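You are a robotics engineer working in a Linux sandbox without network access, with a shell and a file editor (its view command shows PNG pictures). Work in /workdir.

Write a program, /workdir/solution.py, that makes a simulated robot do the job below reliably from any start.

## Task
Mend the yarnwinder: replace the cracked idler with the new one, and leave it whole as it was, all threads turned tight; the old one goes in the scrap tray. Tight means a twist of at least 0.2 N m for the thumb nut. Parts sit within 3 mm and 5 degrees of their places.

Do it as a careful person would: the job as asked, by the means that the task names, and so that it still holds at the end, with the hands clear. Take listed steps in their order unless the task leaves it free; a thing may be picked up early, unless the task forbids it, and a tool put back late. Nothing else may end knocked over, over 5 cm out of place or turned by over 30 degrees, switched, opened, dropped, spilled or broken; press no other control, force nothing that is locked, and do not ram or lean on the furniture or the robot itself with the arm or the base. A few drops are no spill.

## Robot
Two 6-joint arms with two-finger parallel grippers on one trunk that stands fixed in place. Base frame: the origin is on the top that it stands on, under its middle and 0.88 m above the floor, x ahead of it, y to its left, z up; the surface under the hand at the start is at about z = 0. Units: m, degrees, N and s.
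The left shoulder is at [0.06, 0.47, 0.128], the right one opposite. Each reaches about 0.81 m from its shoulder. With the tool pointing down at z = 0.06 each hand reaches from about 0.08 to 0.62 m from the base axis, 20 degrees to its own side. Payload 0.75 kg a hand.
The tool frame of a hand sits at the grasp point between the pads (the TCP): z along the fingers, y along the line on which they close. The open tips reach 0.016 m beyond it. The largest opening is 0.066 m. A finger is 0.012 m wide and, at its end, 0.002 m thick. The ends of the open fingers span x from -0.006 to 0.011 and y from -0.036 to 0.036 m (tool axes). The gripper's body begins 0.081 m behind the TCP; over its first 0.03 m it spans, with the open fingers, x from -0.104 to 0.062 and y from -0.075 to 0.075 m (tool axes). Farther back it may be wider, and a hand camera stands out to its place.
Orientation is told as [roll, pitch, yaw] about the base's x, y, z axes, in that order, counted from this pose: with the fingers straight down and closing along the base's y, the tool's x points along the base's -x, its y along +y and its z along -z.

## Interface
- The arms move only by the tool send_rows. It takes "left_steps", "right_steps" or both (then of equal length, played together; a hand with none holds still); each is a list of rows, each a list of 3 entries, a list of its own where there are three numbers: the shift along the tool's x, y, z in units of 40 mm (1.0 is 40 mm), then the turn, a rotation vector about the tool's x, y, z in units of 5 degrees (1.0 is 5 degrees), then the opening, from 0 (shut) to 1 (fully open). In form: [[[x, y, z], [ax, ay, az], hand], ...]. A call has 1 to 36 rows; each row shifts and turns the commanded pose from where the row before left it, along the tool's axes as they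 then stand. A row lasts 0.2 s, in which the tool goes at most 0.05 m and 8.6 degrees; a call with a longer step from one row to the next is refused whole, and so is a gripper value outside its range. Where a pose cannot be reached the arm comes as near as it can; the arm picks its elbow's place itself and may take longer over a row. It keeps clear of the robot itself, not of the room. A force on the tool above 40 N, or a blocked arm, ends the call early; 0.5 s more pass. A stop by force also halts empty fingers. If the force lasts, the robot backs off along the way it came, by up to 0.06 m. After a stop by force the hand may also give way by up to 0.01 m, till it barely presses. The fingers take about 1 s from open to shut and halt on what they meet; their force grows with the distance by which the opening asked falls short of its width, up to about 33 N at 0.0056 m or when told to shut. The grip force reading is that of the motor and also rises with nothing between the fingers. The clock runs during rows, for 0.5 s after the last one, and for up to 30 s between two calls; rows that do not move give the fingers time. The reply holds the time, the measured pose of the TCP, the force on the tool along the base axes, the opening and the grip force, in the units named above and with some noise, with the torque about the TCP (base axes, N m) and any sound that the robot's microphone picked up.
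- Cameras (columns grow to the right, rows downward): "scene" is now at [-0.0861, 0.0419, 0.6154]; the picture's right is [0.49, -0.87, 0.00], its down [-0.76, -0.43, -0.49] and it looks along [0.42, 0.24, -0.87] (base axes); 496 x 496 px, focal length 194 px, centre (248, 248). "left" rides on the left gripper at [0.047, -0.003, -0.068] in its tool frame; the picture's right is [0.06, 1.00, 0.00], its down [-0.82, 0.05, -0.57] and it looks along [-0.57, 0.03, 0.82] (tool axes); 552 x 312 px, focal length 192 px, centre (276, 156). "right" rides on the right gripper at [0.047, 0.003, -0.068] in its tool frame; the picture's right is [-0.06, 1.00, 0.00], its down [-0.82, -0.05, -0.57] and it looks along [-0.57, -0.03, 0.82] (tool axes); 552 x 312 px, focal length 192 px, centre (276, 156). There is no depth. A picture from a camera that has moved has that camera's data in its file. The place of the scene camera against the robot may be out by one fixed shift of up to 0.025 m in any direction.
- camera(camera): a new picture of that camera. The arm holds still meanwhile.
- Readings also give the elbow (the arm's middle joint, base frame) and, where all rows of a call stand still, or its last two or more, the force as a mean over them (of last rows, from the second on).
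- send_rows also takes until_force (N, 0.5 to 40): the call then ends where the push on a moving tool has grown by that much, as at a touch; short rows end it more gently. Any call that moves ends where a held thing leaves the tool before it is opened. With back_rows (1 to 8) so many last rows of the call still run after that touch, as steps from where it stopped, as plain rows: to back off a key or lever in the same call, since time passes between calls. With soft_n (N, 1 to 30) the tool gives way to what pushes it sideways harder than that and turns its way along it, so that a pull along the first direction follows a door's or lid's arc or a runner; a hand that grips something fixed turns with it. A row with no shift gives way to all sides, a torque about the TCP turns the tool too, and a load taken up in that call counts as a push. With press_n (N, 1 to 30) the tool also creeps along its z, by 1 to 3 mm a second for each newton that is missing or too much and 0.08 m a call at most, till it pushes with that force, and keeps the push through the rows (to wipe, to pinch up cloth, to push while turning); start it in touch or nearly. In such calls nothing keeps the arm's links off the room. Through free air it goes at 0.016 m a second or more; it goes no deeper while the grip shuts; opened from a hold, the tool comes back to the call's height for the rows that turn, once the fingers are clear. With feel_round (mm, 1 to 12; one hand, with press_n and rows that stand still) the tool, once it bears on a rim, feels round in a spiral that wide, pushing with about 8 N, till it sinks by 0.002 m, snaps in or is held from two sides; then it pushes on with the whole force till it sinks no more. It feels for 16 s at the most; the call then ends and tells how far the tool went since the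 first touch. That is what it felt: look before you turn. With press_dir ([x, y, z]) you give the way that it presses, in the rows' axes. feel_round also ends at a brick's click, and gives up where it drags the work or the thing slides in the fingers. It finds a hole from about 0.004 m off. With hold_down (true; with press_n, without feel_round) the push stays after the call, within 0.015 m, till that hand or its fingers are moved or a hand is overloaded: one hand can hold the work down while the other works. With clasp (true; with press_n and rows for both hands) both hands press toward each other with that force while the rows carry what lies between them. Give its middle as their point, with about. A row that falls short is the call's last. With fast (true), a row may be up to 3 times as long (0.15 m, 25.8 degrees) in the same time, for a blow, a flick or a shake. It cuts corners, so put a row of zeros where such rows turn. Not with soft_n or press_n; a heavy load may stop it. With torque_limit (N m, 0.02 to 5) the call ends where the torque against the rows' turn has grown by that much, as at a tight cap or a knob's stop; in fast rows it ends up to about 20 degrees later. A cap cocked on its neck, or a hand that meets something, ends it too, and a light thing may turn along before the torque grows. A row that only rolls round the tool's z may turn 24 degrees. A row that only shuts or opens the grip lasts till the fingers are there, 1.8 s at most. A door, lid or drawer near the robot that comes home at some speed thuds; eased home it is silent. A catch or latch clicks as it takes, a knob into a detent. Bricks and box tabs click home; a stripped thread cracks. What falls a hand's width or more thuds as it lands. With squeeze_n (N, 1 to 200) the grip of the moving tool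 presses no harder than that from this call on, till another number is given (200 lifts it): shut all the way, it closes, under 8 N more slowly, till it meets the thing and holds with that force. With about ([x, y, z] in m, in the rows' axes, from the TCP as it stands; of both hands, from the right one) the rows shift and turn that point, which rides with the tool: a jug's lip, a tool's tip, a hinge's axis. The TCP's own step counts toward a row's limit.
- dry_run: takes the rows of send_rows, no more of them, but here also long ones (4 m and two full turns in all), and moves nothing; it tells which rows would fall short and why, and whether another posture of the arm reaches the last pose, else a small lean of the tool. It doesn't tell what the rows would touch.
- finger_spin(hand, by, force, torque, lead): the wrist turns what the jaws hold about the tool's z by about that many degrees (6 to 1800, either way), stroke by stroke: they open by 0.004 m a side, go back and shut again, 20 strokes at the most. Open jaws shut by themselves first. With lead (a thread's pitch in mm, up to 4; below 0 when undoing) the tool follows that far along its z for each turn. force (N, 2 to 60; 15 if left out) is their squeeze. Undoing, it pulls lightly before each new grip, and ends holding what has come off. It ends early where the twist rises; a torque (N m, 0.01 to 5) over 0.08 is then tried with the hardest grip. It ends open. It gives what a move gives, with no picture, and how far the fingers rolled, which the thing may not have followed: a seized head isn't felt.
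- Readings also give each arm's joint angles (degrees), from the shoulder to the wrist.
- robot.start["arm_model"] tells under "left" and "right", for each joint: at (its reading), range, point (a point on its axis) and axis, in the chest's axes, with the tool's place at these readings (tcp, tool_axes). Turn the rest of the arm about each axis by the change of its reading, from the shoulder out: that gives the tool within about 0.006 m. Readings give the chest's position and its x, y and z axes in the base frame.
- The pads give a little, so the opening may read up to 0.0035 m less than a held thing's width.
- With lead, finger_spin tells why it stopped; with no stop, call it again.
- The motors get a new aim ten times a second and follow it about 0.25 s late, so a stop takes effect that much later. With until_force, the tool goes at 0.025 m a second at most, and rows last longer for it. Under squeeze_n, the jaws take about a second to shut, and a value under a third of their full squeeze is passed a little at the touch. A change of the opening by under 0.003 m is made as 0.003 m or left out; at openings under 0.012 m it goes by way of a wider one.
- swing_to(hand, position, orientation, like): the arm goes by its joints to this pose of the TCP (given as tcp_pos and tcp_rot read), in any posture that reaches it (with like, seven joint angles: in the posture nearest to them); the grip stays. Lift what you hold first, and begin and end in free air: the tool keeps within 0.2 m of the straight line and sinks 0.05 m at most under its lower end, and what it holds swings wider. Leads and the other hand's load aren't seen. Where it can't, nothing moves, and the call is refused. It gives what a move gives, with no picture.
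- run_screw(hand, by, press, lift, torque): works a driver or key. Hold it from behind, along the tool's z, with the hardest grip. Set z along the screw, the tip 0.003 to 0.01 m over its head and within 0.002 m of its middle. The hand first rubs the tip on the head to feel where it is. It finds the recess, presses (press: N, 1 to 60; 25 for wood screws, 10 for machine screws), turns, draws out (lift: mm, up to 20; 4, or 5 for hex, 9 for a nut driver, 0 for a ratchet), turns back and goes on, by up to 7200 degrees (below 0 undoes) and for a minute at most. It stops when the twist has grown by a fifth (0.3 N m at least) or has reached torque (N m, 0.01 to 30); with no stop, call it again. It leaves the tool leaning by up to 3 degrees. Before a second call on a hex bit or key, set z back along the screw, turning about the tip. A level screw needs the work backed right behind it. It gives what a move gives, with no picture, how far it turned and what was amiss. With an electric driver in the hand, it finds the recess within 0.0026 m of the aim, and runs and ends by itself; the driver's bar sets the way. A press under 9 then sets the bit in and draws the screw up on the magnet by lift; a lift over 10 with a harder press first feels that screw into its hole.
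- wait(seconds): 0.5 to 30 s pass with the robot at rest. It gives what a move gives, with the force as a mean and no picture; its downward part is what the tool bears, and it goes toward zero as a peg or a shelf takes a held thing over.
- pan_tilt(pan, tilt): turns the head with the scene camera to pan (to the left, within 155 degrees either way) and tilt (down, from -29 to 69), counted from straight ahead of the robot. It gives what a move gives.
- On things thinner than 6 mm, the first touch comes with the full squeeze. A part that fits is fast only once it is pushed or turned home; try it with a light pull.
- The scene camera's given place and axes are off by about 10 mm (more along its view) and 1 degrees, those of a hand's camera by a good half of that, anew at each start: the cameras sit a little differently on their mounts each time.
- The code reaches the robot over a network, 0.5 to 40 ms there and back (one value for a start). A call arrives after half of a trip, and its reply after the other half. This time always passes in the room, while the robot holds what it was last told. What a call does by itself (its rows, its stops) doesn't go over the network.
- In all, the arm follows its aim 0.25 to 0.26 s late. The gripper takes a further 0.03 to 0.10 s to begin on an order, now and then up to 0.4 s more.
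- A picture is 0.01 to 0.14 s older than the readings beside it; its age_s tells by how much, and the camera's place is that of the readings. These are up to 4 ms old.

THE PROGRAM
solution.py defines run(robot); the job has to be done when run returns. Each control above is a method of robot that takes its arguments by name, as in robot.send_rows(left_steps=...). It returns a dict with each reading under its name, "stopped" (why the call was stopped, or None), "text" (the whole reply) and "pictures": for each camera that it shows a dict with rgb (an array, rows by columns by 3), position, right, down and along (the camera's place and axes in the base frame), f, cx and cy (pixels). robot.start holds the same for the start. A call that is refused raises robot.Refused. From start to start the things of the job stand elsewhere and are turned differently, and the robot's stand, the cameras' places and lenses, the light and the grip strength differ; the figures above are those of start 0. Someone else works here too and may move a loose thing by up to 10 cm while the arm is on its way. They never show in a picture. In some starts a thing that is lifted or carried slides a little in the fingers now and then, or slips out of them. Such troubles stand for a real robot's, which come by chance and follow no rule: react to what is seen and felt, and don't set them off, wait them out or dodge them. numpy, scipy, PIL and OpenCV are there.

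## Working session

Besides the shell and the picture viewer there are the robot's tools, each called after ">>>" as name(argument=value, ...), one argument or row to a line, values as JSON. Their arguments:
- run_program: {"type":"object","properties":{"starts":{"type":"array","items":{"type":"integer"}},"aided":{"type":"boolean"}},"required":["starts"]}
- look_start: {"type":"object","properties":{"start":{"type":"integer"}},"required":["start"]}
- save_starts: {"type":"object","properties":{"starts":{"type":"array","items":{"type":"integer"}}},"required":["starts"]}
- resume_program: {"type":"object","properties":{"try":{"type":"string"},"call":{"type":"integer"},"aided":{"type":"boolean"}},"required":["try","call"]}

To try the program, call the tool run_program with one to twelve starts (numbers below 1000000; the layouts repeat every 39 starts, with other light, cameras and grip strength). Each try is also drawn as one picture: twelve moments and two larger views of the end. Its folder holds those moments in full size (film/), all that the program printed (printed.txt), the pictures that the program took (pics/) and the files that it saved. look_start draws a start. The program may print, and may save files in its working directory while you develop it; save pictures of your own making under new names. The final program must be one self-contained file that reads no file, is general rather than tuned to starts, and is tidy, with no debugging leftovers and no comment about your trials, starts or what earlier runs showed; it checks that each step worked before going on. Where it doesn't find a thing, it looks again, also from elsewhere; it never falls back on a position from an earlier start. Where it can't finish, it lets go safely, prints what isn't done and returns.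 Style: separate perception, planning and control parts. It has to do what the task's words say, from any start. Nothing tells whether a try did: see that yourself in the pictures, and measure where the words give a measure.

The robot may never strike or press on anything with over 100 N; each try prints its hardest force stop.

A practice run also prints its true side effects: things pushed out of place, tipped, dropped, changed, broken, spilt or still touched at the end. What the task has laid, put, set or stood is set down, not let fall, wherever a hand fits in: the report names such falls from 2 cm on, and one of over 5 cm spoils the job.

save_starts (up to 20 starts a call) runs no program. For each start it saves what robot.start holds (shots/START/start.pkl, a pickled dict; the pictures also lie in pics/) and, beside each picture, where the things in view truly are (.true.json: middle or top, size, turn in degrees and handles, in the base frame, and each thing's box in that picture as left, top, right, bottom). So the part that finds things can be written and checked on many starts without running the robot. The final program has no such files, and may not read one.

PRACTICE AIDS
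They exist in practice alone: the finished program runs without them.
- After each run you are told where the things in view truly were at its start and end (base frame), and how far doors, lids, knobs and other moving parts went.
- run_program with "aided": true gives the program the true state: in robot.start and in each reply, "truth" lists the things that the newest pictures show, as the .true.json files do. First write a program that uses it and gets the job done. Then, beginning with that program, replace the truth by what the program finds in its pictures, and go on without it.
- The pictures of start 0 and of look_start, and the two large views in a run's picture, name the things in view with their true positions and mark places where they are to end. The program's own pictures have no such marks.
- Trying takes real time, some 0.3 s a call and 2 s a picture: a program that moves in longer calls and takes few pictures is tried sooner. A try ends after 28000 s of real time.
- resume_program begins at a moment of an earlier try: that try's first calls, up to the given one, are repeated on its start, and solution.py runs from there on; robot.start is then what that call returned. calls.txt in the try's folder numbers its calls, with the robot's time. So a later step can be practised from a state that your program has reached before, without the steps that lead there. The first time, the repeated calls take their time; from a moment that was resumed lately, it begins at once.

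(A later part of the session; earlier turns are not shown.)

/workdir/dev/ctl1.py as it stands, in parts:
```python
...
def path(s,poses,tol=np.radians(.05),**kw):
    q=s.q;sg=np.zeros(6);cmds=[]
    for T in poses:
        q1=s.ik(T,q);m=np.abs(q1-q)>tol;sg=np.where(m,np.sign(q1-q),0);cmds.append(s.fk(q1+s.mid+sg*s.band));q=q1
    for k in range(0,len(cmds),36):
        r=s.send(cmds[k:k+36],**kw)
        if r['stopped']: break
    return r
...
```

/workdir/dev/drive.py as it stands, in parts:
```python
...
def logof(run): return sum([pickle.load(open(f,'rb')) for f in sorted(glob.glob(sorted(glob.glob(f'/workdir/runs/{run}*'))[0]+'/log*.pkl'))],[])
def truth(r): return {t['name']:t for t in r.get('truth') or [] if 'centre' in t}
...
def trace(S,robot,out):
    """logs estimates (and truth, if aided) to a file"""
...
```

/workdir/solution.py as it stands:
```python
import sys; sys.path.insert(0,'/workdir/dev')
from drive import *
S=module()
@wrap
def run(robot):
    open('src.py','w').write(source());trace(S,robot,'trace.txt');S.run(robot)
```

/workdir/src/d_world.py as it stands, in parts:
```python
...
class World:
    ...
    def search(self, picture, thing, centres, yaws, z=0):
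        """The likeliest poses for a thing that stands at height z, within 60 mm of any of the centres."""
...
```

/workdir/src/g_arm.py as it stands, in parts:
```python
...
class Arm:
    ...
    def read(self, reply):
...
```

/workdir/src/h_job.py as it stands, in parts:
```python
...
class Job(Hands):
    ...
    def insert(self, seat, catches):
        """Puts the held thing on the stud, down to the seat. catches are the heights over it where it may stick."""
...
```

```bash
cd /workdir; ls runs | tail -4; for r in 374 207 111; do echo == $r; grep -E "STEP|face|PRINT" runs/048_start$r/trace.txt | cut -c1-230; done
```

```text
047_start374
048_start111
048_start207
048_start374
== 374
[0] STEP survey clock 0.0 real 0 yarbas[165,68,59]y-80t0 newidl[230,270,8]y-74t0 whecov[162,84,51]y-80t0 thunut[163,78,62]y-80t0 wincra[150,155,87]y-80t1 wincon[172,33,99]y-80t0 scrtra[354,280,14]y9t0
[17] STEP make_new_idler_handy clock None real 201 yarbas[165,68,59]y-80t0 newidl[230,270,8]y-74t0 whecov[162,84,51]y-80t0 thunut[163,78,62]y-80t0 wincra[150,155,87]y-80t1 wincon[172,33,99]y-80t0 craidl[163,78,35]y-80t0 scrtra[354
[17]   face new idler 8.0 0.0 40.0 at [218. 270.   0.]
[20]   face new idler 8.0 0.0 40.0 at [218. 269.  -0.]
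[40] STEP remove_nut clock None real 339 yarbas[165,68,59]y-80t0 newidl[282,98,8]y-84t0 whecov[162,84,51]y-80t0 thunut[163,78,62]y-80t0 wincra[150,155,87]y-80t1 wincon[172,33,99]y-80t0 scrtra[354,280,14]y9t0
[159] STEP park_works clock None real 1600 yarbas[165,68,59]y-80t0 newidl[282,98,8]y-84t0 whecov[162,84,51]y-80t0 thunut[317,24,7]y-165t0 wincra[150,155,87]y-80t1 wincon[172,33,99]y-80t0 scrtra[354,280,14]y9t0
[191] STEP remove_old_idler clock None real 1768 yarbas[165,68,59]y-80t0 newidl[282,98,8]y-84t0 whecov[344,282,49]y-151t0 thunut[317,24,7]y-165t0 wincra[407,317,88]y-151t0 wincon[294,256,99]y-150t5 scrtra[354,280,14]y9t0 craidl[16
[216] STEP fit_new_idler clock None real 1869 yarbas[165,68,59]y-80t0 newidl[282,98,8]y-84t0 whecov[344,282,49]y-151t0 thunut[317,24,7]y-165t0 wincra[407,317,88]y-151t0 wincon[294,256,99]y-150t5 craidl[373,116,8]y-139t0 scrtra[354
[216]   face new idler -166.0 0.0 30.0 at [264.  96.  -0.]
[219]   face new idler -166.0 0.0 30.0 at [264.  97.   0.]
[248] STEP refit_works clock None real 1992 yarbas[165,68,59]y-80t0 newidl[163,79,35]y-2t0 whecov[344,282,49]y-151t0 thunut[317,24,7]y-165t0 wincra[407,317,88]y-151t0 wincon[294,256,99]y-150t5 craidl[373,116,8]y-139t0 scrtra[354,2
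[302] STEP set_crank clock None real 2432 yarbas[165,68,59]y-80t0 newidl[164,79,35]y-2t0 whecov[163,83,51]y-80t0 thunut[317,24,7]y-165t0 wincra[156,155,87]y-95t1 wincon[172,33,99]y-72t0 craidl[373,116,8]y-139t0 scrtra[354,280,14]y
[324] STEP refit_nut clock None real 2520 yarbas[165,68,59]y-80t0 newidl[164,79,35]y-2t0 whecov[163,84,51]y-80t0 thunut[317,24,7]y-165t0 wincra[150,156,87]y-80t2 wincon[171,33,99]y-72t0 craidl[373,116,8]y-139t0 scrtra[354,280,14]y
[324]   face nut -62.0 0.0 40.0 at [296.  21.   0.]
[327]   face nut -62.0 0.0 40.0 at [296.  23.   0.]
[330] PRINT Beginning anew, because the nut is not where it was. yarbas[165,68,59]y-80t0 newidl[164,79,35]y-2t0 whecov[163,84,51]y-80t0 thunut[285,-53,7]y-166t0 wincra[150,156,87]y-80t2 wincon[171,33,99]y-72t0 craidl[373,116,8]y-1
[331]   face nut -62.0 0.0 40.0 at [296.  23.   0.]
[338]   face nut -55.0 0.0 30.0 at [258. -61.   0.]
[495] PRINT The nut is tight at a reading of 0.54 N m. yarbas[165,69,59]y-80t0 newidl[163,79,35]y-2t0 whecov[163,85,50]y-80t0 thunut[163,79,62]y156t0 wincra[150,157,87]y-80t2 wincon[171,33,99]y-72t0 craidl[373,116,8]y-139t0 scrtra
[495] STEP scrap_old_idler clock 842.2 real 3697 yarbas[165,69,59]y-80t0 newidl[163,79,35]y-2t0 whecov[163,85,50]y-80t0 thunut[163,79,62]y156t0 wincra[150,157,87]y-80t2 wincon[171,33,99]y-72t0 craidl[373,116,8]y-139t0 scrtra[354,2
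[495]   face old idler -50.0 0.0 40.0 at [355. 112.  -0.]
[499]   face old idler -50.0 0.0 40.0 at [357. 114.  -0.]
[522] STEP set_crank clock None real 3824 yarbas[165,69,59]y-80t0 newidl[163,79,35]y-2t0 whecov[163,85,50]y-80t0 thunut[163,79,62]y156t0 wincra[150,157,87]y-80t2 wincon[171,33,99]y-72t0 craidl[354,279,12]y-171t0 scrtra[355,279,14]
[526] PRINT The yarnwinder is mended. yarbas[165,69,59]y-80t0 newidl[163,79,35]y-2t0 whecov[163,85,50]y-80t0 thunut[163,79,62]y156t0 wincra[150,157,87]y-80t2 wincon[171,33,99]y-72t0 craidl[354,279,12]y-171t0 scrtra[355,279,14]y9t0
== 207
[0] STEP survey clock 0.0 real 0 yarbas[171,91,59]y-111t0 newidl[243,298,8]y-80t0 whecov[177,106,51]y-111t0 thunut[174,101,62]y-111t0 wincra[203,173,87]y-111t1 wincon[158,57,99]y-111t0 scrtra[351,269,14]y-166t0
[16] STEP make_new_idler_handy clock None real 188 yarbas[171,91,59]y-111t0 newidl[243,298,8]y-80t0 whecov[177,106,51]y-111t0 thunut[174,101,62]y-111t0 wincra[203,173,87]y-111t1 wincon[158,57,99]y-111t0 scrtra[351,269,14]y-166t0
[16]   face new idler -13.0 0.0 20.0 at [244. 297.   0.]
[19]   face new idler -13.0 0.0 20.0 at [244. 296.   0.]
[38] STEP remove_nut clock None real 321 yarbas[171,91,59]y-111t0 newidl[99,263,8]y-115t0 whecov[177,106,51]y-111t0 thunut[174,101,62]y-111t0 wincra[203,173,87]y-111t1 wincon[158,57,99]y-111t0 craidl[174,101,35]y-111t0 scrtra[351,
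[159] STEP park_works clock None real 1667 yarbas[171,91,59]y-111t0 newidl[99,263,8]y-115t0 whecov[177,106,51]y-111t0 thunut[292,39,7]y140t0 wincra[203,174,87]y-111t1 wincon[158,57,99]y-111t0 craidl[174,101,35]y-111t0 scrtra[351,2
[194] STEP remove_old_idler clock None real 1863 yarbas[171,91,59]y-111t0 newidl[99,263,8]y-115t0 whecov[359,277,49]y-6t1 thunut[292,39,7]y140t0 wincra[288,285,88]y-7t0 wincon[417,274,99]y-7t7 scrtra[351,269,14]y-166t0
[224] STEP fit_new_idler clock None real 1975 yarbas[171,91,59]y-111t0 newidl[99,263,8]y-115t0 whecov[359,277,49]y-6t1 thunut[292,39,7]y140t0 wincra[288,285,88]y-7t0 wincon[417,274,99]y-7t7 craidl[339,112,8]y-97t0 scrtra[351,269,1
[224]   face new idler -64.0 0.0 40.0 at [ 99. 260.  -0.]
[227]   face new idler -64.0 0.0 40.0 at [ 99. 261.   0.]
[258] STEP refit_works clock None real 2105 yarbas[171,91,59]y-111t0 newidl[174,101,35]y-159t0 whecov[359,277,49]y-6t1 thunut[292,39,7]y140t0 wincra[288,285,88]y-7t0 wincon[417,274,99]y-7t7 craidl[339,112,8]y-97t0 scrtra[351,269,1
[313] STEP set_crank clock None real 2577 yarbas[171,91,59]y-111t0 newidl[175,101,35]y-159t0 whecov[177,105,51]y-111t0 thunut[292,39,7]y140t0 wincra[198,174,87]y-98t0 wincon[157,57,99]y-111t0 craidl[339,112,8]y-97t0 scrtra[351,269
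[337] STEP refit_nut clock None real 2663 yarbas[171,91,59]y-111t0 newidl[175,101,35]y-159t0 whecov[177,105,51]y-111t0 thunut[292,39,7]y140t0 wincra[202,173,87]y-110t0 wincon[157,57,99]y-111t0 craidl[339,112,8]y-97t0 scrtra[351,26
[337]   face nut -107.0 0.0 40.0 at [294.  38.   0.]
[340]   face nut -107.0 0.0 40.0 at [294.  38.   0.]
[502] PRINT The nut is tight at a reading of 0.51 N m. yarbas[171,91,59]y-111t0 newidl[175,101,35]y-159t0 whecov[177,105,50]y-111t0 thunut[175,101,62]y82t0 wincra[202,173,87]y-110t0 wincon[157,57,99]y-112t0 craidl[339,112,8]y-97t0
[502] STEP scrap_old_idler clock 878.3 real 3889 yarbas[171,91,59]y-111t0 newidl[175,101,35]y-159t0 whecov[177,105,50]y-111t0 thunut[175,101,62]y82t0 wincra[202,173,87]y-110t0 wincon[157,57,99]y-112t0 craidl[339,112,8]y-97t0 scrtr
[502]   face old idler -97.0 0.0 40.0 at [340. 111.   0.]
[506]   face old idler -97.0 0.0 40.0 at [340. 111.   0.]
[532] STEP set_crank clock None real 4006 yarbas[171,91,59]y-111t0 newidl[175,101,35]y-159t0 whecov[177,105,50]y-111t0 thunut[175,101,62]y82t0 wincra[202,173,87]y-110t0 wincon[157,57,99]y-112t0 craidl[352,269,12]y-76t0 scrtra[352,
[536] PRINT The yarnwinder is mended. yarbas[171,91,59]y-111t0 newidl[175,101,35]y-159t0 whecov[177,105,50]y-111t0 thunut[175,101,62]y82t0 wincra[202,173,87]y-110t0 wincon[157,57,99]y-112t0 craidl[352,269,12]y-76t0 scrtra[352,268,
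== 111
[0] STEP survey clock 0.0 real 0 yarbas[227,139,59]y-111t0 newidl[152,367,8]y-80t0 whecov[233,154,51]y-111t0 thunut[231,149,62]y-111t0 wincra[259,222,87]y-111t1 wincon[214,105,99]y-111t0 scrtra[304,362,14]y-175t0
[16] STEP make_new_idler_handy clock None real 199 yarbas[227,139,59]y-111t0 newidl[152,367,8]y-80t0 whecov[233,154,51]y-111t0 thunut[231,149,62]y-111t0 wincra[259,222,87]y-111t1 wincon[214,105,99]y-111t0 scrtra[304,362,14]y-175t0
[16]   face new idler -47.0 22.0 10.0 at [151. 371.   0.]
[19]   face new idler -47.0 22.0 10.0 at [152. 370.  -0.]
[37] STEP remove_nut clock None real 327 yarbas[227,139,59]y-111t0 newidl[114,273,8]y-107t0 whecov[233,154,51]y-111t0 thunut[231,149,62]y-111t0 wincra[259,222,87]y-111t1 wincon[214,105,99]y-111t0 scrtra[304,362,14]y-175t0
[153] STEP park_works clock None real 1601 yarbas[227,139,59]y-111t0 newidl[114,273,8]y-107t0 whecov[233,154,51]y-111t0 thunut[98,185,7]y136t0 wincra[259,222,87]y-111t1 wincon[214,105,99]y-111t0 craidl[231,149,35]y-111t0 scrtra[30
[182] STEP remove_old_idler clock None real 1785 yarbas[227,139,59]y-111t0 newidl[114,273,8]y-107t0 whecov[314,369,50]y-16t1 thunut[98,185,7]y136t0 wincra[245,389,88]y-17t0 wincon[368,355,99]y-16t5 craidl[231,149,35]y-111t0 scrtra
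[212] STEP fit_new_idler clock None real 1897 yarbas[227,139,59]y-111t0 newidl[114,273,8]y-107t0 whecov[314,369,50]y-16t1 thunut[98,185,7]y136t0 wincra[245,389,88]y-17t0 wincon[368,355,99]y-16t5 craidl[322,47,8]y-28t0
[212]   face new idler -44.0 0.0 40.0 at [115. 276.   0.]
[215]   face new idler -44.0 0.0 40.0 at [114. 275.   0.]
[241] STEP refit_works clock None real 2032 yarbas[227,139,59]y-111t0 newidl[231,149,35]y-173t0 whecov[314,369,50]y-16t1 thunut[98,185,7]y136t0 wincra[245,389,88]y-17t0 wincon[368,355,99]y-16t5 craidl[322,47,8]y-28t0 scrtra[304,36
[296] STEP set_crank clock None real 2491 yarbas[227,139,59]y-111t0 newidl[231,148,35]y-173t0 whecov[233,154,51]y-111t0 thunut[98,185,7]y136t0 wincra[263,219,87]y-122t0 wincon[214,105,99]y-112t0 craidl[322,47,8]y-28t0 scrtra[304,3
[323] STEP refit_nut clock None real 2588 yarbas[227,139,59]y-111t0 newidl[231,148,35]y-173t0 whecov[233,154,51]y-111t0 thunut[98,185,7]y136t0 wincra[259,221,87]y-112t0 wincon[214,105,99]y-112t0 scrtra[304,362,14]y-176t0
[323]   face nut -142.0 0.0 40.0 at [100. 187.  -0.]
[326]   face nut -142.0 0.0 40.0 at [100. 187.  -0.]
[462] PRINT The nut is tight at a reading of 0.51 N m. yarbas[227,139,59]y-111t0 newidl[231,148,35]y-173t0 whecov[233,154,50]y-111t0 thunut[231,149,62]y100t0 wincra[260,222,87]y-112t1 wincon[214,105,99]y-112t0 craidl[322,47,8]y-28
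[462] STEP scrap_old_idler clock 810.6 real 3566 yarbas[227,139,59]y-111t0 newidl[231,148,35]y-173t0 whecov[233,154,50]y-111t0 thunut[231,149,62]y100t0 wincra[260,222,87]y-112t1 wincon[214,105,99]y-112t0 craidl[322,47,8]y-28t0 scr
[462]   face old idler -43.0 0.0 35.0 at [325.  51.  -0.]
[466]   face old idler -43.0 0.0 35.0 at [324.  51.   0.]
[493] STEP set_crank clock None real 3712 yarbas[227,139,59]y-111t0 newidl[231,148,35]y-173t0 whecov[233,154,50]y-111t0 thunut[231,149,62]y100t0 wincra[260,222,87]y-112t1 wincon[214,105,99]y-112t0 craidl[306,361,12]y-71t0 scrtra[3
[497] PRINT The yarnwinder is mended. yarbas[227,139,59]y-111t0 newidl[231,148,35]y-173t0 whecov[233,154,50]y-111t0 thunut[231,149,62]y100t0 wincra[260,222,87]y-112t1 wincon[214,105,99]y-112t0 craidl[306,361,12]y-71t0 scrtra[306,3
```

```bash
cd /workdir; cat src/*.py > solution.py; for r in 374 207 111; do echo == $r; awk '/STEP refit_works/,/STEP set_crank/' runs/048_start$r/trace.txt | cut -c1-170 | sed -n 2,70p | grep -vE "settle" ; done
```

```text
== 374
[248]   route to [ 339.   283.4  159.4 -152.8    0.8] z 59 125 170 170 170 170 170 rows 11 30
[251]   look cover OK cov81/83 cra15/15 con41/50 han147/163 ag [0.82] d [-0.5 -0.7 -0.   0. ] tcp [ -9.7   1.1 160.8  -0.1   0.5] crank -0.1
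[252]   route to [ 338.6  283.3   84.4 -152.8    1. ] z 147 84 rows 7
[254]   look cover OK cov114/115 cra20/20 con34/46 han154/164 ag [0.81] d [ 0.4  0.2 -1.  -0. ] tcp [-11.2  -0.7  87.4  -0.1   0.3] crank -0.1
[258]   look cover OK cov127/130 cra23/23 con27/34 han147/162 ag [0.8] d [ 0.4 -0.1 -0.2 -0. ] tcp [-11.1   0.4  61.7   0.    0.1] crank -0.1
[263]   push miss [ 1.   2.1 -4.8] held z 13.5
[264]   load cover cov127/129 cra23/23 con22/33 [ 11.   -0.5 -61.7  -0.2   0.6] w 53.2
[264]   route to [244.  105.7 123.2 -82.1   0.6] z 86 97 97 79 75 123 rows 2 25 4
[268]   load cover cov117/131 cra23/23 con17/33 [ 10.9  -0.5 -61.7  -0.3   0.5] w 53.2
[268]   look base OK bas30/47 new84/84 han147/162 ag [0.58] d [-1.  -0.   0.5  0.8] tcp [ -6.7 101.4 123.9  -0.4   0.8]
[268]   route to [143.9  92.8 112.2 -81.3   0.5] z 112 130 rows 11
[271]   roll 35.0 twist 0.05 lag -0.5 w 53.2
[272]   load cover cov124/126 cra23/23 con24/34 [ 10.9  -0.5 -61.7  -0.2   0.5] w 53.2
[272]   look base OK bas67/74 new0/0 han147/162 ag [0.59] d [ 0.9 -0.2 -0.3 -0.5] tcp [-11.8   0.3  90.4 -34.    0.5]
[274]   load cover cov127/129 cra23/23 con17/34 [ 10.9  -0.5 -61.6  -0.2   0.6] w 53.2
[274]   look base OK bas76/92 new0/0 han147/162 ag [0.7] d [ 0.1  0.6 -0.1  0.2] tcp [-12.7   0.3  89.5  35.3   0.5]
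[275]   roll 0.0 twist 0.08 lag -0.27 w 53.2
[279]   push miss [-0.7  0.5 -2.1] held z 16.7
[280]   push miss [-1.4  0.1 -3.9] held z 13.1
[281]   push miss [-1.2  0.1 -3.5] held z 12.6
[282]   push miss [-1.5 -0.1 -3.7] held z 12.8
[283]   push miss [-1.5 -0.3 -3.3] held z 12.3
[284]   push miss [-1.1  0.1 -5.8] held z 8.0
[285]   push miss [-1.1  0.1 -5.9] held z 8.0
[286]   push miss [-1.2  0.6 -5.9] held z 8.0
[287]   push miss [-0.9  1.2 -5.7] held z 7.8
[287]   route to [144.5  91.8 112.2 -81.3   0.5] z 80 rows 4
[290]   roll 35.0 twist -0.01 lag -0.08 w 53.2
[291]   load cover cov129/130 cra20/20 con19/30 [ 14.6  -0.4 -60.3  -0.3   4.6] w 53.2
[291]   look base OK bas69/73 new0/0 han147/162 ag [0.58] d [-0.2 -0.5 -0.1 -0.2] tcp [-10.3   0.1  90.  -34.4   0.5]
[293]   load cover cov127/130 cra20/20 con15/30 [ 14.6  -0.4 -60.3  -0.3   4.6] w 53.2
[293]   look base OK bas71/88 new0/0 han147/162 ag [0.66] d [-0.1  0.6  0.   0. ] tcp [-10.5  -0.5  89.1  35.2   0.5]
[294]   roll 0.0 twist 0.06 lag -0.45 w 53.2
[296]   push miss [-0.2 -0.1 -0.2] held z 14.6
[297]   push miss [-0.1  0.1 -0.4] held z 9.3
[298]   push miss [-0.5 -0.4 -1.1] held z 3.1
[299]   push miss [-0.5 -0.4 -2.2] held z 0.1
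[302]   look base OK bas141/145 cov120/126 cra14/19 con19/31 new0/0 han162/162 ag [0.75] d [ 0.  -1.   0.9 -0.2] tcp [-9.7  0.6 61.4  0.2  4.9] crank -0.1
[302] STEP set_crank clock None real 2432 yarbas[165,68,59]y-80t0 newidl[164,79,35]y-2t0 whecov[163,83,51]y-80t0 thunut[317,24,7]y-165t0 wincra[156,155,87]y-95t1 wincon[1
== 207
[258]   route to [353.  277.7 160.8  -5.7   0.7] z 59 127 161 161 161 161 161 161 rows 10 35
[261]   look cover OK cov73/82 cra15/15 con20/48 han144/163 ag [0.72] d [-1.  -0.2  0.5  0. ] tcp [-11.7   0.5 162.1  -0.2   0.1] crank 0.1
[262]   route to [352.2 277.2  86.   -5.7   0.7] z 150 86 rows 7
[264]   look cover OK cov89/110 cra20/20 con17/44 han153/162 ag [0.71] d [ 0.7  0.2 -0.3 -0. ] tcp [-13.5   0.4  88.2   0.1   0.2] crank 0.1
[267]   look cover OK cov96/131 cra22/22 con13/36 han155/162 ag [0.72] d [ 0.2  0.1 -0.2  0. ] tcp [-12.2   0.2  61.5  -0.3   0.2] crank 0.1
[270]   push miss [-3.  -1.8 -2.2] held z 12.7
[271]   load cover cov89/131 cra21/21 con18/37 [ 11.9   0.4 -61.3   0.5   0.3] w 53.2
[271]   route to [ 273.7   72.8  121.4 -111.6    0.3] z 85 97 97 97 83 81 81 109 rows 2 38 4
[276]   load cover cov102/125 cra21/21 con27/36 [ 12.    0.7 -61.3   0.5   0.6] w 53.2
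[276]   look base OK bas55/73 new80/80 han155/162 ag [0.6] d [-0.2 -0.2 -0.   0.2] tcp [-10.  101.1 118.5  -1.    0.4]
[276]   route to [ 180.1  110.1  111.8 -111.4    0.6] z 112 147 rows 9 3
[280]   roll 35.0 twist 0.05 lag -0.59 w 53.2
[281]   load cover cov128/131 cra21/21 con20/36 [ 12.    0.8 -61.3   0.5   0.7] w 53.2
[281]   look base OK bas55/62 new0/0 han155/162 ag [0.67] d [-0.  -0.5  0.1 -0.3] tcp [-11.3   1.   89.5 -34.8   0.3]
[283]   load cover cov116/130 cra21/21 con23/36 [ 12.    0.7 -61.3   0.4   0.7] w 53.2
[283]   look base OK bas79/87 new0/0 han155/162 ag [0.74] d [0.3 0.7 0.  0. ] tcp [-12.    0.3  88.4  34.8   0.5]
[284]   roll 0.0 twist 0.04 lag -0.58 w 53.2
[288]   push miss [-1.4  1.6 -2. ] held z 16.6
[289]   push miss [-1.5  1.6 -3.9] held z 12.9
[290]   push miss [-1.5  1.6 -3.9] held z 12.9
[291]   push miss [-1.5  1.6 -3.4] held z 12.4
[292]   push miss [-1.3  1.8 -6. ] held z 8.0
[293]   push miss [-1.3  1.9 -5.7] held z 7.8
[294]   push miss [-1.3  1.9 -5.6] held z 7.6
[295]   push miss [-1.3  1.9 -5.5] held z 7.6
[295]   route to [ 180.4  110.   111.8 -111.7    0.7] z 80 rows 4
[298]   roll 35.0 twist 0.08 lag -0.74 w 53.2
[299]   load cover cov80/129 cra1/21 con8/37 [ 12.4   0.6 -61.   -0.6   0.9] w 53.2
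[299]   look base OK bas51/62 new0/0 han155/162 ag [0.67] d [-0.1 -0.6  0.  -0. ] tcp [-10.9   0.4  89.3 -34.9   0.8]
[301]   load cover cov117/133 cra18/18 con20/35 [ 16.1   1.9 -59.9   0.4   5. ] w 53.2
[301]   look base OK bas71/85 new0/0 han155/162 ag [0.74] d [-0.1  0.8  0.1  0. ] tcp [-10.6  -1.   88.3  34.1   0.9]
[302]   roll 0.0 twist 0.01 lag -0.37 w 53.2
[307]   push miss [-0.5  0.7 -2.2] held z 16.6
[308]   push miss [-0.4  0.9 -0.5] held z 9.5
[309]   push miss [-1.   0.1 -0. ] held z 1.9
[310]   push miss [-0.7  0.1 -2.8] held z 0.8
[313]   look base OK bas133/144 cov126/130 cra14/18 con21/35 new0/0 han154/160 ag [0.7] d [ 0.3 -0.5  0.5  0.2] tcp [-10.7   1.1  61.5  -0.7   5. ] crank 0.1
[313] STEP set_crank clock None real 2577 yarbas[171,91,59]y-111t0 newidl[175,101,35]y-159t0 whecov[177,105,51]y-111t0 thunut[292,39,7]y140t0 wincra[198,174,87]y-98t0 win
== 111
[241]   route to [307.1 375.5 160.1 -15.8   0.6] z 59 128 162 162 162 162 162 160 rows 10 33
[244]   look cover OK cov72/90 cra18/18 con19/50 han154/167 ag [0.71] d [-0.2 -0.   0.9 -0.1] tcp [-11.2   1.5 161.6   0.    0.4] crank -0.4
[245]   route to [306.6 375.1  85.4 -15.9   0.7] z 149 85 rows 7
[247]   look cover OK cov87/121 cra23/23 con18/45 han156/167 ag [0.74] d [ 0.4 -0.3 -0.2  0. ] tcp [-12.6   0.4  86.6  -0.    0.4] crank -0.4
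[250]   look cover OK cov94/138 cra25/25 con15/34 han152/167 ag [0.7] d [ 0.3  0.5 -0.4  0. ] tcp [-12.6   0.6  61.1  -0.3   0.5] crank -0.4
[253]   push miss [-4.6 -0.3 -4.7] held z 14.6
[254]   load cover cov86/137 cra25/25 con12/34 [ 12.8   0.5 -61.1   0.1   0.5] w 53.1
[254]   route to [ 143.5  199.2  122.6 -111.     0.5] z 87 159 231 119 113 113 98 92 75 123 rows 13 38 4
[259]   load cover cov111/139 cra25/25 con15/35 [ 12.8   0.7 -61.1   0.1   0.7] w 53.1
[259]   look base OK bas53/59 new82/83 han152/167 ag [0.73] d [ 0.2  0.5 -0.2  0.2] tcp [ -12.1 -100.5  125.7    0.     0.6]
[259]   route to [ 237.8  162.6  111.7 -110.8    0.8] z 119 130 121 rows 2 8 4
[264]   roll 35.0 twist 0.03 lag 0.13 w 53.1
[265]   load cover cov133/137 cra25/25 con20/34 [ 12.7   0.9 -61.2   0.1   0.9] w 53.1
[265]   look base OK bas66/75 new0/0 han152/167 ag [0.7] d [-0.1 -0.8  0.  -0.2] tcp [-12.1   0.5  87.6 -34.5   1. ]
[267]   load cover cov118/137 cra25/25 con12/34 [ 12.8   0.9 -61.2   0.    0.9] w 53.1
[267]   look base OK bas77/94 new0/0 han152/167 ag [0.69] d [-0.4  0.7 -0.   0.2] tcp [-12.   -0.3  86.6  34.5   1. ]
[268]   roll 0.0 twist 0.09 lag 0.15 w 53.1
[274]   push miss [-0.4  0.1 -0.3] held z 14.8
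[275]   push miss [-0.2  0.8 -2.8] held z 11.8
[276]   push miss [-0.2  1.1 -5.3] held z 7.3
[277]   push miss [-0.3  1.1 -5.5] held z 7.6
[278]   push miss [-0.4  1.1 -5.4] held z 7.5
[279]   push miss [-0.7  1.2 -5.3] held z 7.3
[279]   route to [ 238.3  163.   111.7 -110.7    0.9] z 79 rows 4
[282]   roll 35.0 twist 0.03 lag -0.25 w 53.1
[283]   load cover cov133/136 cra21/21 con7/33 [ 17.3   0.5 -59.4   0.3   4.9] w 53.1
[283]   look base OK bas61/74 new0/0 han152/167 ag [0.73] d [ 0.2 -0.8 -0.1 -0.2] tcp [-13.1   0.2  88.2 -34.6   1. ]
[285]   load cover cov115/138 cra21/21 con13/32 [ 17.2   0.5 -59.4   0.2   5. ] w 53.1
[285]   look base OK bas77/93 new0/0 han152/167 ag [0.7] d [-0.3  0.5 -0.   0.1] tcp [-13.1  -0.5  87.5  34.7   1.1]
[286]   roll 0.0 twist 0.1 lag -0.16 w 53.1
[290]   push miss [ 0.2 -0.5  0.9] held z 13.7
[291]   push miss [ 0.3 -0.5 -0.1] held z 9.1
[292]   push miss [-0.  -0.5  0.3] held z 1.7
[293]   push miss [ 0.3 -0.5 -2.3] held z 0.4
[296]   look base OK bas142/151 cov129/136 cra14/22 con19/33 new0/0 han165/165 ag [0.78] d [ 0.  -0.5  0.5  0.2] tcp [-12.3  -0.2  60.7  -0.5   4.6] crank -0.4
[296] STEP set_crank clock None real 2491 yarbas[227,139,59]y-111t0 newidl[231,148,35]y-173t0 whecov[233,154,51]y-111t0 thunut[98,185,7]y136t0 wincra[263,219,87]y-122t0 w
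```

```bash
cd /workdir; awk '/STEP refit_works/,/STEP set_crank/' runs/047_start374/trace.txt | cut -c1-150 | sed -n 2,200p | grep -vE "settle|route" | head -120; nproc; uptime
```

```text
[271]   look cover OK cov74/77 cra13/15 con38/48 han148/163 ag [0.83] d [-1.8  2.2 -0.2 -6.1] tcp [ -7.7  -4.7 160.2   5.8   0.8] crank -0.1
[275]   look cover OK cov106/108 cra21/22 con31/43 han155/164 ag [0.8] d [ 0.2 -0.5 -0.4 -0.2] tcp [-11.3   0.3  86.4  -0.1   0.6] crank -0.1
[280]   look cover OK cov122/126 cra24/24 con21/30 han146/158 ag [0.76] d [-0.2 -0.1 -0.4 -0. ] tcp [-11.   -0.3  60.4  -0.2   0.5] crank -0.1
[287]   push miss [ 2.   3.1 -2.3] held z 10.1
[288]   load cover cov124/126 cra23/23 con26/34 [ 11.   -0.1 -61.2   0.5   0.4] w 53.2
[292]   load cover cov113/128 cra23/23 con18/36 [ 10.8  -0.1 -61.2   0.4   0.4] w 53.2
[292]   look base OK bas29/49 new80/80 han146/158 ag [0.58] d [ 0.7 -0.4  0.7 -0.3] tcp [-10.6 101.5 122.1   0.1   0.8]
[295]   roll 35.0 twist 0.09 lag -1.07 w 53.2
[296]   load cover cov129/129 cra23/23 con24/35 [ 10.9  -0.  -61.1   0.5   0.3] w 53.2
[296]   look base OK bas61/70 new0/0 han146/158 ag [0.6] d [ 0.3  0.1 -0.3  0.5] tcp [-10.2   1.3  89.7 -35.2   1. ]
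[298]   load cover cov129/129 cra23/23 con23/37 [ 10.8  -0.1 -61.2   0.5   0.4] w 53.2
[298]   look base OK bas71/83 new0/0 han146/158 ag [0.66] d [ 0.1  0.2 -0.3  0.4] tcp [-10.9   0.6  89.2  33.3   0.9]
[299]   roll 0.0 twist 0.0 lag -0.62 w 53.2
[304]   push miss [-1.3  0.2 -2.4] held z 17.0
[305]   push miss [-1.2  0.2 -3.7] held z 12.8
[306]   push miss [-1.2  0.3 -4. ] held z 13.1
[307]   push miss [-1.4 -0.6 -3.2] held z 12.3
[308]   push miss [-1.1 -0.5 -5.4] held z 7.5
[309]   push miss [-1.1 -0.3 -5.7] held z 7.9
[310]   push miss [-1.1  0.7 -5.7] held z 7.8
[311]   push miss [-1.   0.3 -5.5] held z 7.7
[314]   roll 35.0 twist 0.07 lag -0.85 w 53.2
[315]   load cover cov85/127 cra3/23 con12/35 [ 11.2   0.1 -60.7   1.3   0.2] w 53.2
[315]   look base OK bas68/75 new0/0 han146/158 ag [0.58] d [ 0.  -0.2  0.  -0.1] tcp [-11.5   0.8  88.1 -34.8   0.6]
[317]   load cover cov85/130 cra3/23 con7/37 [ 11.4   0.2 -60.6   1.4   0.3] w 53.2
[317]   look base OK bas76/88 new0/0 han146/158 ag [0.66] d [-0.2  0.4 -0.1  0.1] tcp [-11.8  -0.6  87.   34.1   0.4]
[318]   roll 0.0 twist 0.02 lag -0.59 w 53.2
[321]   push miss [-0.1  0.3 -1.3] held z 15.9
[322]   push miss [-0.9  0.3 -5.6] held z 14.7
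[323]   push miss [-1.3  0.6 -5.6] held z 14.8
[324]   push miss [-1.   0.5 -5.6] held z 14.7
[325]   push miss [-0.7  0.1 -5.4] held z 14.6
[328]   roll 35.0 twist 0.01 lag -0.28 w 53.2
[329]   load cover cov121/130 cra19/20 con15/34 [ 11.8  -0.6 -60.3   0.3   2. ] w 53.2
[329]   look base OK bas75/83 new0/0 han146/158 ag [0.59] d [ 0.2 -0.5 -0.2 -0.3] tcp [-11.9   0.7  87.8 -36.    0.5]
[331]   load cover cov122/130 cra20/20 con10/34 [ 11.9  -0.7 -60.3   0.3   2.1] w 53.2
[331]   look base OK bas76/88 new0/0 han146/158 ag [0.66] d [-0.1  0.3 -0.1  0.4] tcp [-12.2  -0.2  86.5  33.3   0.6]
[332]   roll 0.0 twist 0.05 lag -0.54 w 53.2
[335]   push miss [ 0.5  0.2 -1.1] held z 15.7
[336]   push miss [ 0.3  0.1 -3.4] held z 12.5
[337]   push miss [-0.3  0.1 -6.7] held z 8.9
[338]   push miss [-0.2  0.8 -6.5] held z 8.7
[339]   push miss [-0.2  0.8 -6.5] held z 8.6
[340]   push miss [-0.2  0.2 -6.5] held z 8.6
[343]   roll 35.0 twist 0.04 lag -0.86 w 53.2
[344]   load cover cov79/127 cra2/20 con11/36 [ 12.4  -0.4 -59.7   1.3   2.3] w 53.2
[344]   look base OK bas67/80 new0/0 han146/158 ag [0.61] d [ 0.2 -0.1  0.2 -0.3] tcp [-11.4   0.1  86.9 -34.6   2.4]
[346]   load cover cov87/128 cra2/20 con17/34 [ 12.8  -0.3 -59.1   1.2   2.7] w 53.2
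[346]   look base OK bas82/92 new0/0 han146/158 ag [0.67] d [-0.1  0.2  0.   0.2] tcp [-12.    0.1  86.1  34.5   2.6]
[347]   roll 0.0 twist 0.08 lag -0.79 w 53.2
[353]   push miss [ 0.1 -0.3 -1.2] held z 15.7
[354]   push miss [-0.8 -0.5 -5.8] held z 14.8
[355]   push miss [-0.7 -0.3 -5.4] held z 14.5
[356]   push miss [-0.8  0.2 -4.9] held z 14.0
[357]   push miss [-0.6 -0.2 -4.4] held z 13.5
[357] PRINT Beginning anew, because the cover does not go on. yarbas[165,68,59]y-80t0 newidl[164,79,35]y4t0 whecov[163,82,63]y-81t1 thunut[299,82,7]y1
[358]   push miss [ 0.4 -0.1  2.1] held z 41.4
[361]   load cover cov95/130 cra19/19 con17/35 [ 13.1  -0.8 -59.6   0.2   3.5] w 53.2
[361]   look base OK bas40/41 new30/30 han146/158 ag [0.73] d [ 1.5  0.2  0.1 -0.4] tcp [ -13.2 -100.8  284.3   -0.9    2.8]
[365]   roll 35.0 twist 0.07 lag -0.79 w 53.2
[366]   load cover cov123/129 cra19/19 con23/34 [ 13.3  -0.9 -59.5   0.2   3.6] w 53.2
[366]   look base OK bas71/81 new0/0 han146/158 ag [0.58] d [-1.3 -0.6  0.   0.1] tcp [ -9.5   0.3  86.9 -34.8   3.8]
[368]   load cover cov125/130 cra19/19 con13/33 [ 13.3  -0.9 -59.5   0.2   3.6] w 53.2
[368]   look base OK bas78/90 new0/0 han146/158 ag [0.68] d [ 0.   0.4 -0.2  0.4] tcp [-9.7 -0.4 85.6 33.8  3.7]
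[369]   roll 0.0 twist 0.1 lag -0.75 w 53.2
[372]   push miss [-0.3  0.  -1.5] held z 16.0
[373]   push miss [-0.6  0.2 -3.7] held z 12.7
[374]   push miss [-0.5 -0.2 -3.9] held z 12.9
[375]   push miss [-0.9 -0.5 -1.6] held z 10.6
[376]   push miss [-0.3 -0.5 -5.8] held z 7.8
[377]   push miss [ 0.5 -0.8 -5.6] held z 7.6
[378]   push miss [ 0.3 -0.5  0.1] held z 1.9
[379]   push miss [ 0.3  0.  -2.7] held z 0.7
[382]   look base OK bas144/144 cov127/131 cra13/20 con22/33 new0/0 han160/161 ag [0.73] d [ 0.1 -1.   1.  -0.2] tcp [-10.8   0.4  60.9   0.2   4.1] c
[382] STEP set_crank clock None real 4080 yarbas[165,68,59]y-80t0 newidl[164,79,35]y4t0 whecov[163,83,51]y-79t0 thunut[299,82,7]y177t0 wincra[145,153,
2
 14:41:12 up 12:12,  0 users,  load average: 0.00, 0.03, 0.04
```

```bash
cd /workdir; cat > t28.py <<'E'
import sys,re,glob;sys.path.insert(0,'dev')
from drive import *
for run in sys.argv[1:]:
  for d in sorted(glob.glob(f'runs/{run}*')):
    try: tr=open(d+'/trace.txt').read()
    except: continue
    m=re.search(r'\[(\d+)\] STEP refit_works',tr);n=re.search(r'\[(\d+)\] STEP set_crank',tr)
    if not m or not n: continue
    a,b=int(m.group(1)),int(n.group(1));L=logof(d[5:]);print('==',d,a,b)
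    last=None
    for k in range(a,b+1):
        if L[k][0]!='camera': continue
        t=truth(L[k][2])
        if not all(x in t for x in('wheel cover','winding cone','winder crank')): continue
        c=t['wheel cover'];yaw=np.radians(c['yaw']);R=np.array([[np.cos(yaw),np.sin(yaw),0],[-np.sin(yaw),np.cos(yaw),0],[0,0,1]])
        rel=lambda x:(R@(np.array(t[x]['centre'])-c['centre'])*1000).round(1)
        s=f"cov z {c['centre'][2]*1000:.1f} t{c['tilt']} cone {rel('winding cone')} t{t['winding cone']['tilt']} crank {rel('winder crank')} t{t['winder crank']['tilt']} y{t['winder crank']['yaw']-c['yaw']:.0f}"
        if 'yarnwinder base' in t: s+=f" base {rel('yarnwinder base')} y{t['yarnwinder base']['yaw']-c['yaw']:.1f}"
        print(k,s)
    print(' pushes',re.findall(r'held z (\S+)',tr[m.start():n.start()]))
E
python3 t28.py 048; python3 - <<'E'
import sys;sys.path.insert(0,'/workdir/dev')
from drive import *
L=logof('048_start374');print([t for t in L[272][2]['truth'] if t['name'] in('winding cone','wheel cover')])
E
```

```text
== runs/048_start111 241 296
241 cov z 50.0 t1 cone [55.8  1.4 49. ] t5 crank [-71.8   0.2  38. ] t0 y-1 base [ -20.2 -245.1    9. ] y-95.0
244 cov z 50.0 t1 cone [55.8  1.4 49. ] t5 crank [-71.8   0.2  38. ] t0 y-1 base [ -20.2 -245.1    9. ] y-95.0
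247 cov z 50.0 t1 cone [55.8  1.4 49. ] t5 crank [-71.8   0.2  38. ] t0 y-1 base [ -20.2 -245.1    9. ] y-95.0
250 cov z 50.0 t1 cone [55.8  1.4 49. ] t5 crank [-71.8   0.2  38. ] t0 y-1 base [ -20.2 -245.1    9. ] y-95.0
254 cov z 66.0 t1 cone [51.2 -0.9 47. ] t1 crank [-71.8   0.2  32. ] t1 y-2 base [ -24.1 -246.2   -7. ] y-95.0
259 cov z 115.0 t1 cone [51.3  0.4 47. ] t1 crank [-71.9   0.3  34. ] t1 y-1 base [ 15.1 100.1 -56. ] y0.0
265 cov z 77.0 t0 cone [51.6  1.4 47. ] t0 crank [-72.1   0.4  34. ] t0 y-1 base [ 11.2  13.  -18. ] y35.0
267 cov z 76.0 t1 cone [52.4  0.2 46. ] t1 crank [-72.   -0.8  35. ] t1 y-1 base [ 11.4 -12.9 -17. ] y-34.0
283 cov z 79.0 t5 cone [47.4  0.6 50. ] t5 crank [-72.9   4.6  27. ] t5 y-12 base [ 12.6  13.2 -20. ] y35.0
285 cov z 78.0 t4 cone [48.3 -0.7 50. ] t4 crank [-73.    4.8  29. ] t4 y-12 base [ 12.1 -13.3 -19. ] y-35.0
296 cov z 51.0 t0 cone [52.6 -0.2 48. ] t0 crank [-71.4   4.7  36. ] t0 y-11 base [16.2 -0.2  8. ] y0.0
 pushes ['14.6', '14.8', '11.8', '7.3', '7.6', '7.5', '7.3', '13.7', '9.1', '1.7', '0.4']
== runs/048_start207 258 313
258 cov z 49.0 t1 cone [58.   3.1 50. ] t7 crank [-71.4   0.5  39. ] t0 y-1 base [-167.5 -204.6   10. ] y-105.0
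261 cov z 49.0 t1 cone [58.   3.1 50. ] t7 crank [-71.4   0.5  39. ] t0 y-1 base [-167.5 -204.6   10. ] y-105.0
264 cov z 49.0 t1 cone [58.   3.1 50. ] t7 crank [-71.4   0.5  39. ] t0 y-1 base [-167.5 -204.6   10. ] y-105.0
267 cov z 49.0 t1 cone [58.   3.1 50. ] t7 crank [-71.4   0.5  39. ] t0 y-1 base [-167.5 -204.6   10. ] y-105.0
271 cov z 63.0 t1 cone [51.1  1.4 47. ] t1 crank [-73.4   0.3  33. ] t1 y-1 base [-171.6 -204.1   -4. ] y-105.0
276 cov z 108.0 t0 cone [52.6 -0.2 46. ] t0 crank [-72.2   1.2  34. ] t0 y-2 base [  14.  -100.7  -49. ] y0.0
281 cov z 79.0 t1 cone [52.4  0.8 46. ] t1 crank [-72.1   0.4  34. ] t1 y-1 base [ 12.   12.4 -20. ] y35.0
283 cov z 78.0 t0 cone [51.7  0.5 46. ] t0 crank [-72.    0.4  34. ] t0 y-1 base [ 11.2 -13.1 -19. ] y-35.0
299 cov z 79.0 t5 cone [46.9 -0.3 51. ] t5 crank [-74.4  -6.5  29. ] t5 y14 base [ 10.6  12.1 -20. ] y35.0
301 cov z 78.0 t4 cone [48.3  0.1 50. ] t4 crank [-73.2  -5.7  30. ] t4 y14 base [ 11.8 -10.9 -19. ] y-34.0
313 cov z 51.0 t0 cone [52.  -1.5 48. ] t0 crank [-71.9  -5.1  36. ] t0 y13 base [15.2 -0.6  8. ] y0.0
 pushes ['12.7', '16.6', '12.9', '12.9', '12.4', '8.0', '7.8', '7.6', '7.6', '16.6', '9.5', '1.9', '0.8']
== runs/048_start374 248 302
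248 cov z 49.0 t0 cone [56.3 -1.5 50. ] t5 crank [-72.1  -0.1  39. ] t0 y0 base [260.3 100.4  10. ] y71.0
251 cov z 49.0 t0 cone [56.3 -1.5 50. ] t5 crank [-72.1  -0.1  39. ] t0 y0 base [260.3 100.4  10. ] y71.0
254 cov z 49.0 t0 cone [56.3 -1.5 50. ] t5 crank [-72.1  -0.1  39. ] t0 y0 base [260.3 100.4  10. ] y71.0
258 cov z 49.0 t0 cone [56.3 -1.5 50. ] t5 crank [-72.1  -0.1  39. ] t0 y0 base [260.3 100.4  10. ] y71.0
264 cov z 65.0 t1 cone [53.2 -1.8 47. ] t1 crank [-70.8  -0.7  35. ] t1 y-1 base [264.1  93.5  -6. ] y70.0
268 cov z 113.0 t0 cone [53.8 -0.3 47. ] t0 crank [-71.2  -0.6  35. ] t0 y0 base [  13.5 -101.9  -54. ] y0.0
272 cov z 79.0 t0 cone [52.8 -0.6 47. ] t0 crank [-72.1  -0.4  35. ] t0 y-1 base [ 13.5  11.5 -20. ] y34.0
274 cov z 78.0 t0 cone [52.3  0.  47. ] t0 crank [-71.4  -0.7  35. ] t0 y0 base [ 12.7 -14.1 -19. ] y-35.0
291 cov z 80.0 t4 cone [48.3 -0.4 50. ] t4 crank [-72.7   5.9  29. ] t4 y-15 base [ 12.6  11.1 -21. ] y34.0
293 cov z 79.0 t4 cone [47.4 -0.7 50. ] t4 crank [-74.2   4.9  29. ] t4 y-15 base [ 11.3 -12.7 -20. ] y-35.0
302 cov z 51.0 t0 cone [50.8  0.2 48. ] t0 crank [-72.1   5.6  36. ] t1 y-15 base [15.1 -0.6  8. ] y0.0
 pushes ['13.5', '16.7', '13.1', '12.6', '12.8', '12.3', '8.0', '8.0', '8.0', '7.8', '14.6', '9.3', '3.1', '0.1']
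[{'name': 'wheel cover', 'centre': [0.16, 0.085, 0.079], 'size': [0.192, 0.054, 0.009], 'yaw': -114.0, 'tilt': 0, 'foot_top_z': [0.074, 0.084]}, {'name': 'winding cone', 'centre': [0.138, 0.037, 0.126], 'size': [0.048, 0.046, 0.084], 'yaw': -113.0, 'tilt': 0, 'foot_top_z': [0.084, 0.168]}]
```

```bash
cd /workdir; python3 t28.py 045 047 044 043 2>&1 | grep -E "==|pushes" | cut -c1-260
```

```text
== runs/045_start102 231 269
 pushes ['13.4', '16.3', '10.6', '3.4', '1.2']
== runs/045_start160 219 276
 pushes ['13.5', '14.6', '12.1', '9.2', '9.3', '9.2', '9.2', '12.9', '7.8', '7.0', '2.4', '1.0']
== runs/045_start175 207 295
 pushes ['12.5', '13.4', '17.1', '13.4', '12.8', '12.4', '7.6', '7.8', '7.6', '7.7', '16.0', '13.3', '13.5', '13.3', '9.1', '3.1', '0.4']
== runs/045_start200 227 278
 pushes ['15.6', '15.9', '12.9', '13.2', '13.1', '13.5', '13.3', '8.2', '1.9', '0.4']
== runs/045_start201 233 272
 pushes ['13.8', '13.8', '8.5', '1.3', '0.2']
== runs/045_start202 216 257
 pushes ['14.1', '15.4', '9.7', '2.8', '0.6']
== runs/045_start203 226 259
 pushes ['16.0', '14.6', '8.4', '2.3', '1.0']
== runs/045_start204 230 265
 pushes ['14.1', '15.1', '8.4', '7.4', '2.2', '0.4']
== runs/045_start205 227 266
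 pushes ['14.9', '16.7', '9.7', '2.0', '0.2']
== runs/045_start206 237 276
 pushes ['13.1', '17.3', '13.7', '9.3', '3.9', '1.3']
== runs/045_start207 217 253
 pushes ['12.7', '15.4', '9.3', '2.8', '0.5']
== runs/045_start208 247 283
 pushes ['16.0', '15.6', '9.6', '2.7', '-0.1']
== runs/047_start368 222 266
 pushes ['13.3', '15.4', '13.2', '13.5', '12.6', '8.2', '2.8', '0.6']
== runs/047_start371 234 274
 pushes ['12.3', '15.1', '12.5', '7.6', '1.2', '-0.3']
== runs/047_start374 268 382
 pushes ['10.1', '17.0', '12.8', '13.1', '12.3', '7.5', '7.9', '7.8', '7.7', '15.9', '14.7', '14.8', '14.7', '14.6', '15.7', '12.5', '8.9', '8.7', '8.6', '8.6', '15.7', '14.8', '14.5', '14.0', '13.5', '41.4', '16.0', '12.7', '12.9', '10.6', '7.8', '7.6', '1.9'
== runs/044_start111 256 299
 pushes ['14.2', '14.7', '8.8', '1.8', '-0.1']
== runs/044_start176 247 284
 pushes ['12.9', '12.8', '8.5', '1.7', '-0.3']
== runs/044_start64 220 254
 pushes ['15.6', '14.3', '8.9', '2.4', '0.4']
== runs/044_start70 228 286
 pushes ['12.4', '17.2', '12.9', '12.0', '9.2', '8.8', '8.8', '8.8', '16.5', '13.0', '12.2', '4.0', '1.1']
== runs/044_start72 277 315
 pushes ['13.7', '14.0', '9.2', '2.2', '-0.2']
```

```bash
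cd /workdir; for d in runs/04[1-8]*; do n=$(grep -cE "anew|Stopped" $d/printed.txt 2>/dev/null); [ "$n" != "0" ] && echo "$d: $(grep -E 'anew|Stopped' $d/printed.txt | sed -E 's/Beginning anew, because //; s/the arm was stopped.*/STOP/' | cut -c1-70 | tr '\n' '|' | cut -c1-330)"; done; ls -d runs/04[1-8]* | wc -l
```

```text
runs/044_start111: [309] the nut is not where it was.|
runs/044_start175: [156] the cover did not come away.|[174] the cover did not come away.|[191] the cover did not come away.|[208] the cover did not come away.|[225] the cover did not come away.|[243] the cover did not come away.|[243] Stopped, because it went wrong again and again. Not done: park w|
runs/044_start176: [214] the new idler is not where it was.|
runs/044_start72: [22] the new idler is not where it was.|[358] the nut slipped out of the fingers.|
runs/045_start160: [294] the nut slipped out of the fingers.|[479] the old idler is not where it was.|
runs/045_start175: [226] the cover slipped out of the fingers.|
runs/045_start203: [269] the nut is not where it was.|
runs/046_start367: the nut slipped out of the fingers.|
runs/046_start368: STOP|the nut is not where it was.|
runs/046_start369: the cover slipped out of the fingers.|
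runs/046_start371: the cover does not go on.|
runs/046_start372: the new idler is not where it was.|
runs/046_start374: STOP|STOP|STOP|STOP|STOP|STOP|Stopped, because it went wrong again and again. Not done: fit new idle|
runs/046_start375: the nut slipped out of the fingers.|the new idler is not where it was.|
runs/047_start207: [153] the cover slipped out of the fingers.|[172] Stopped, because the cover was not found. Not done: park works, |
runs/047_start374: [208] STOP|[357] the cover does not go on.|
runs/048_start374: [330] the nut is not where it was.|
38
```

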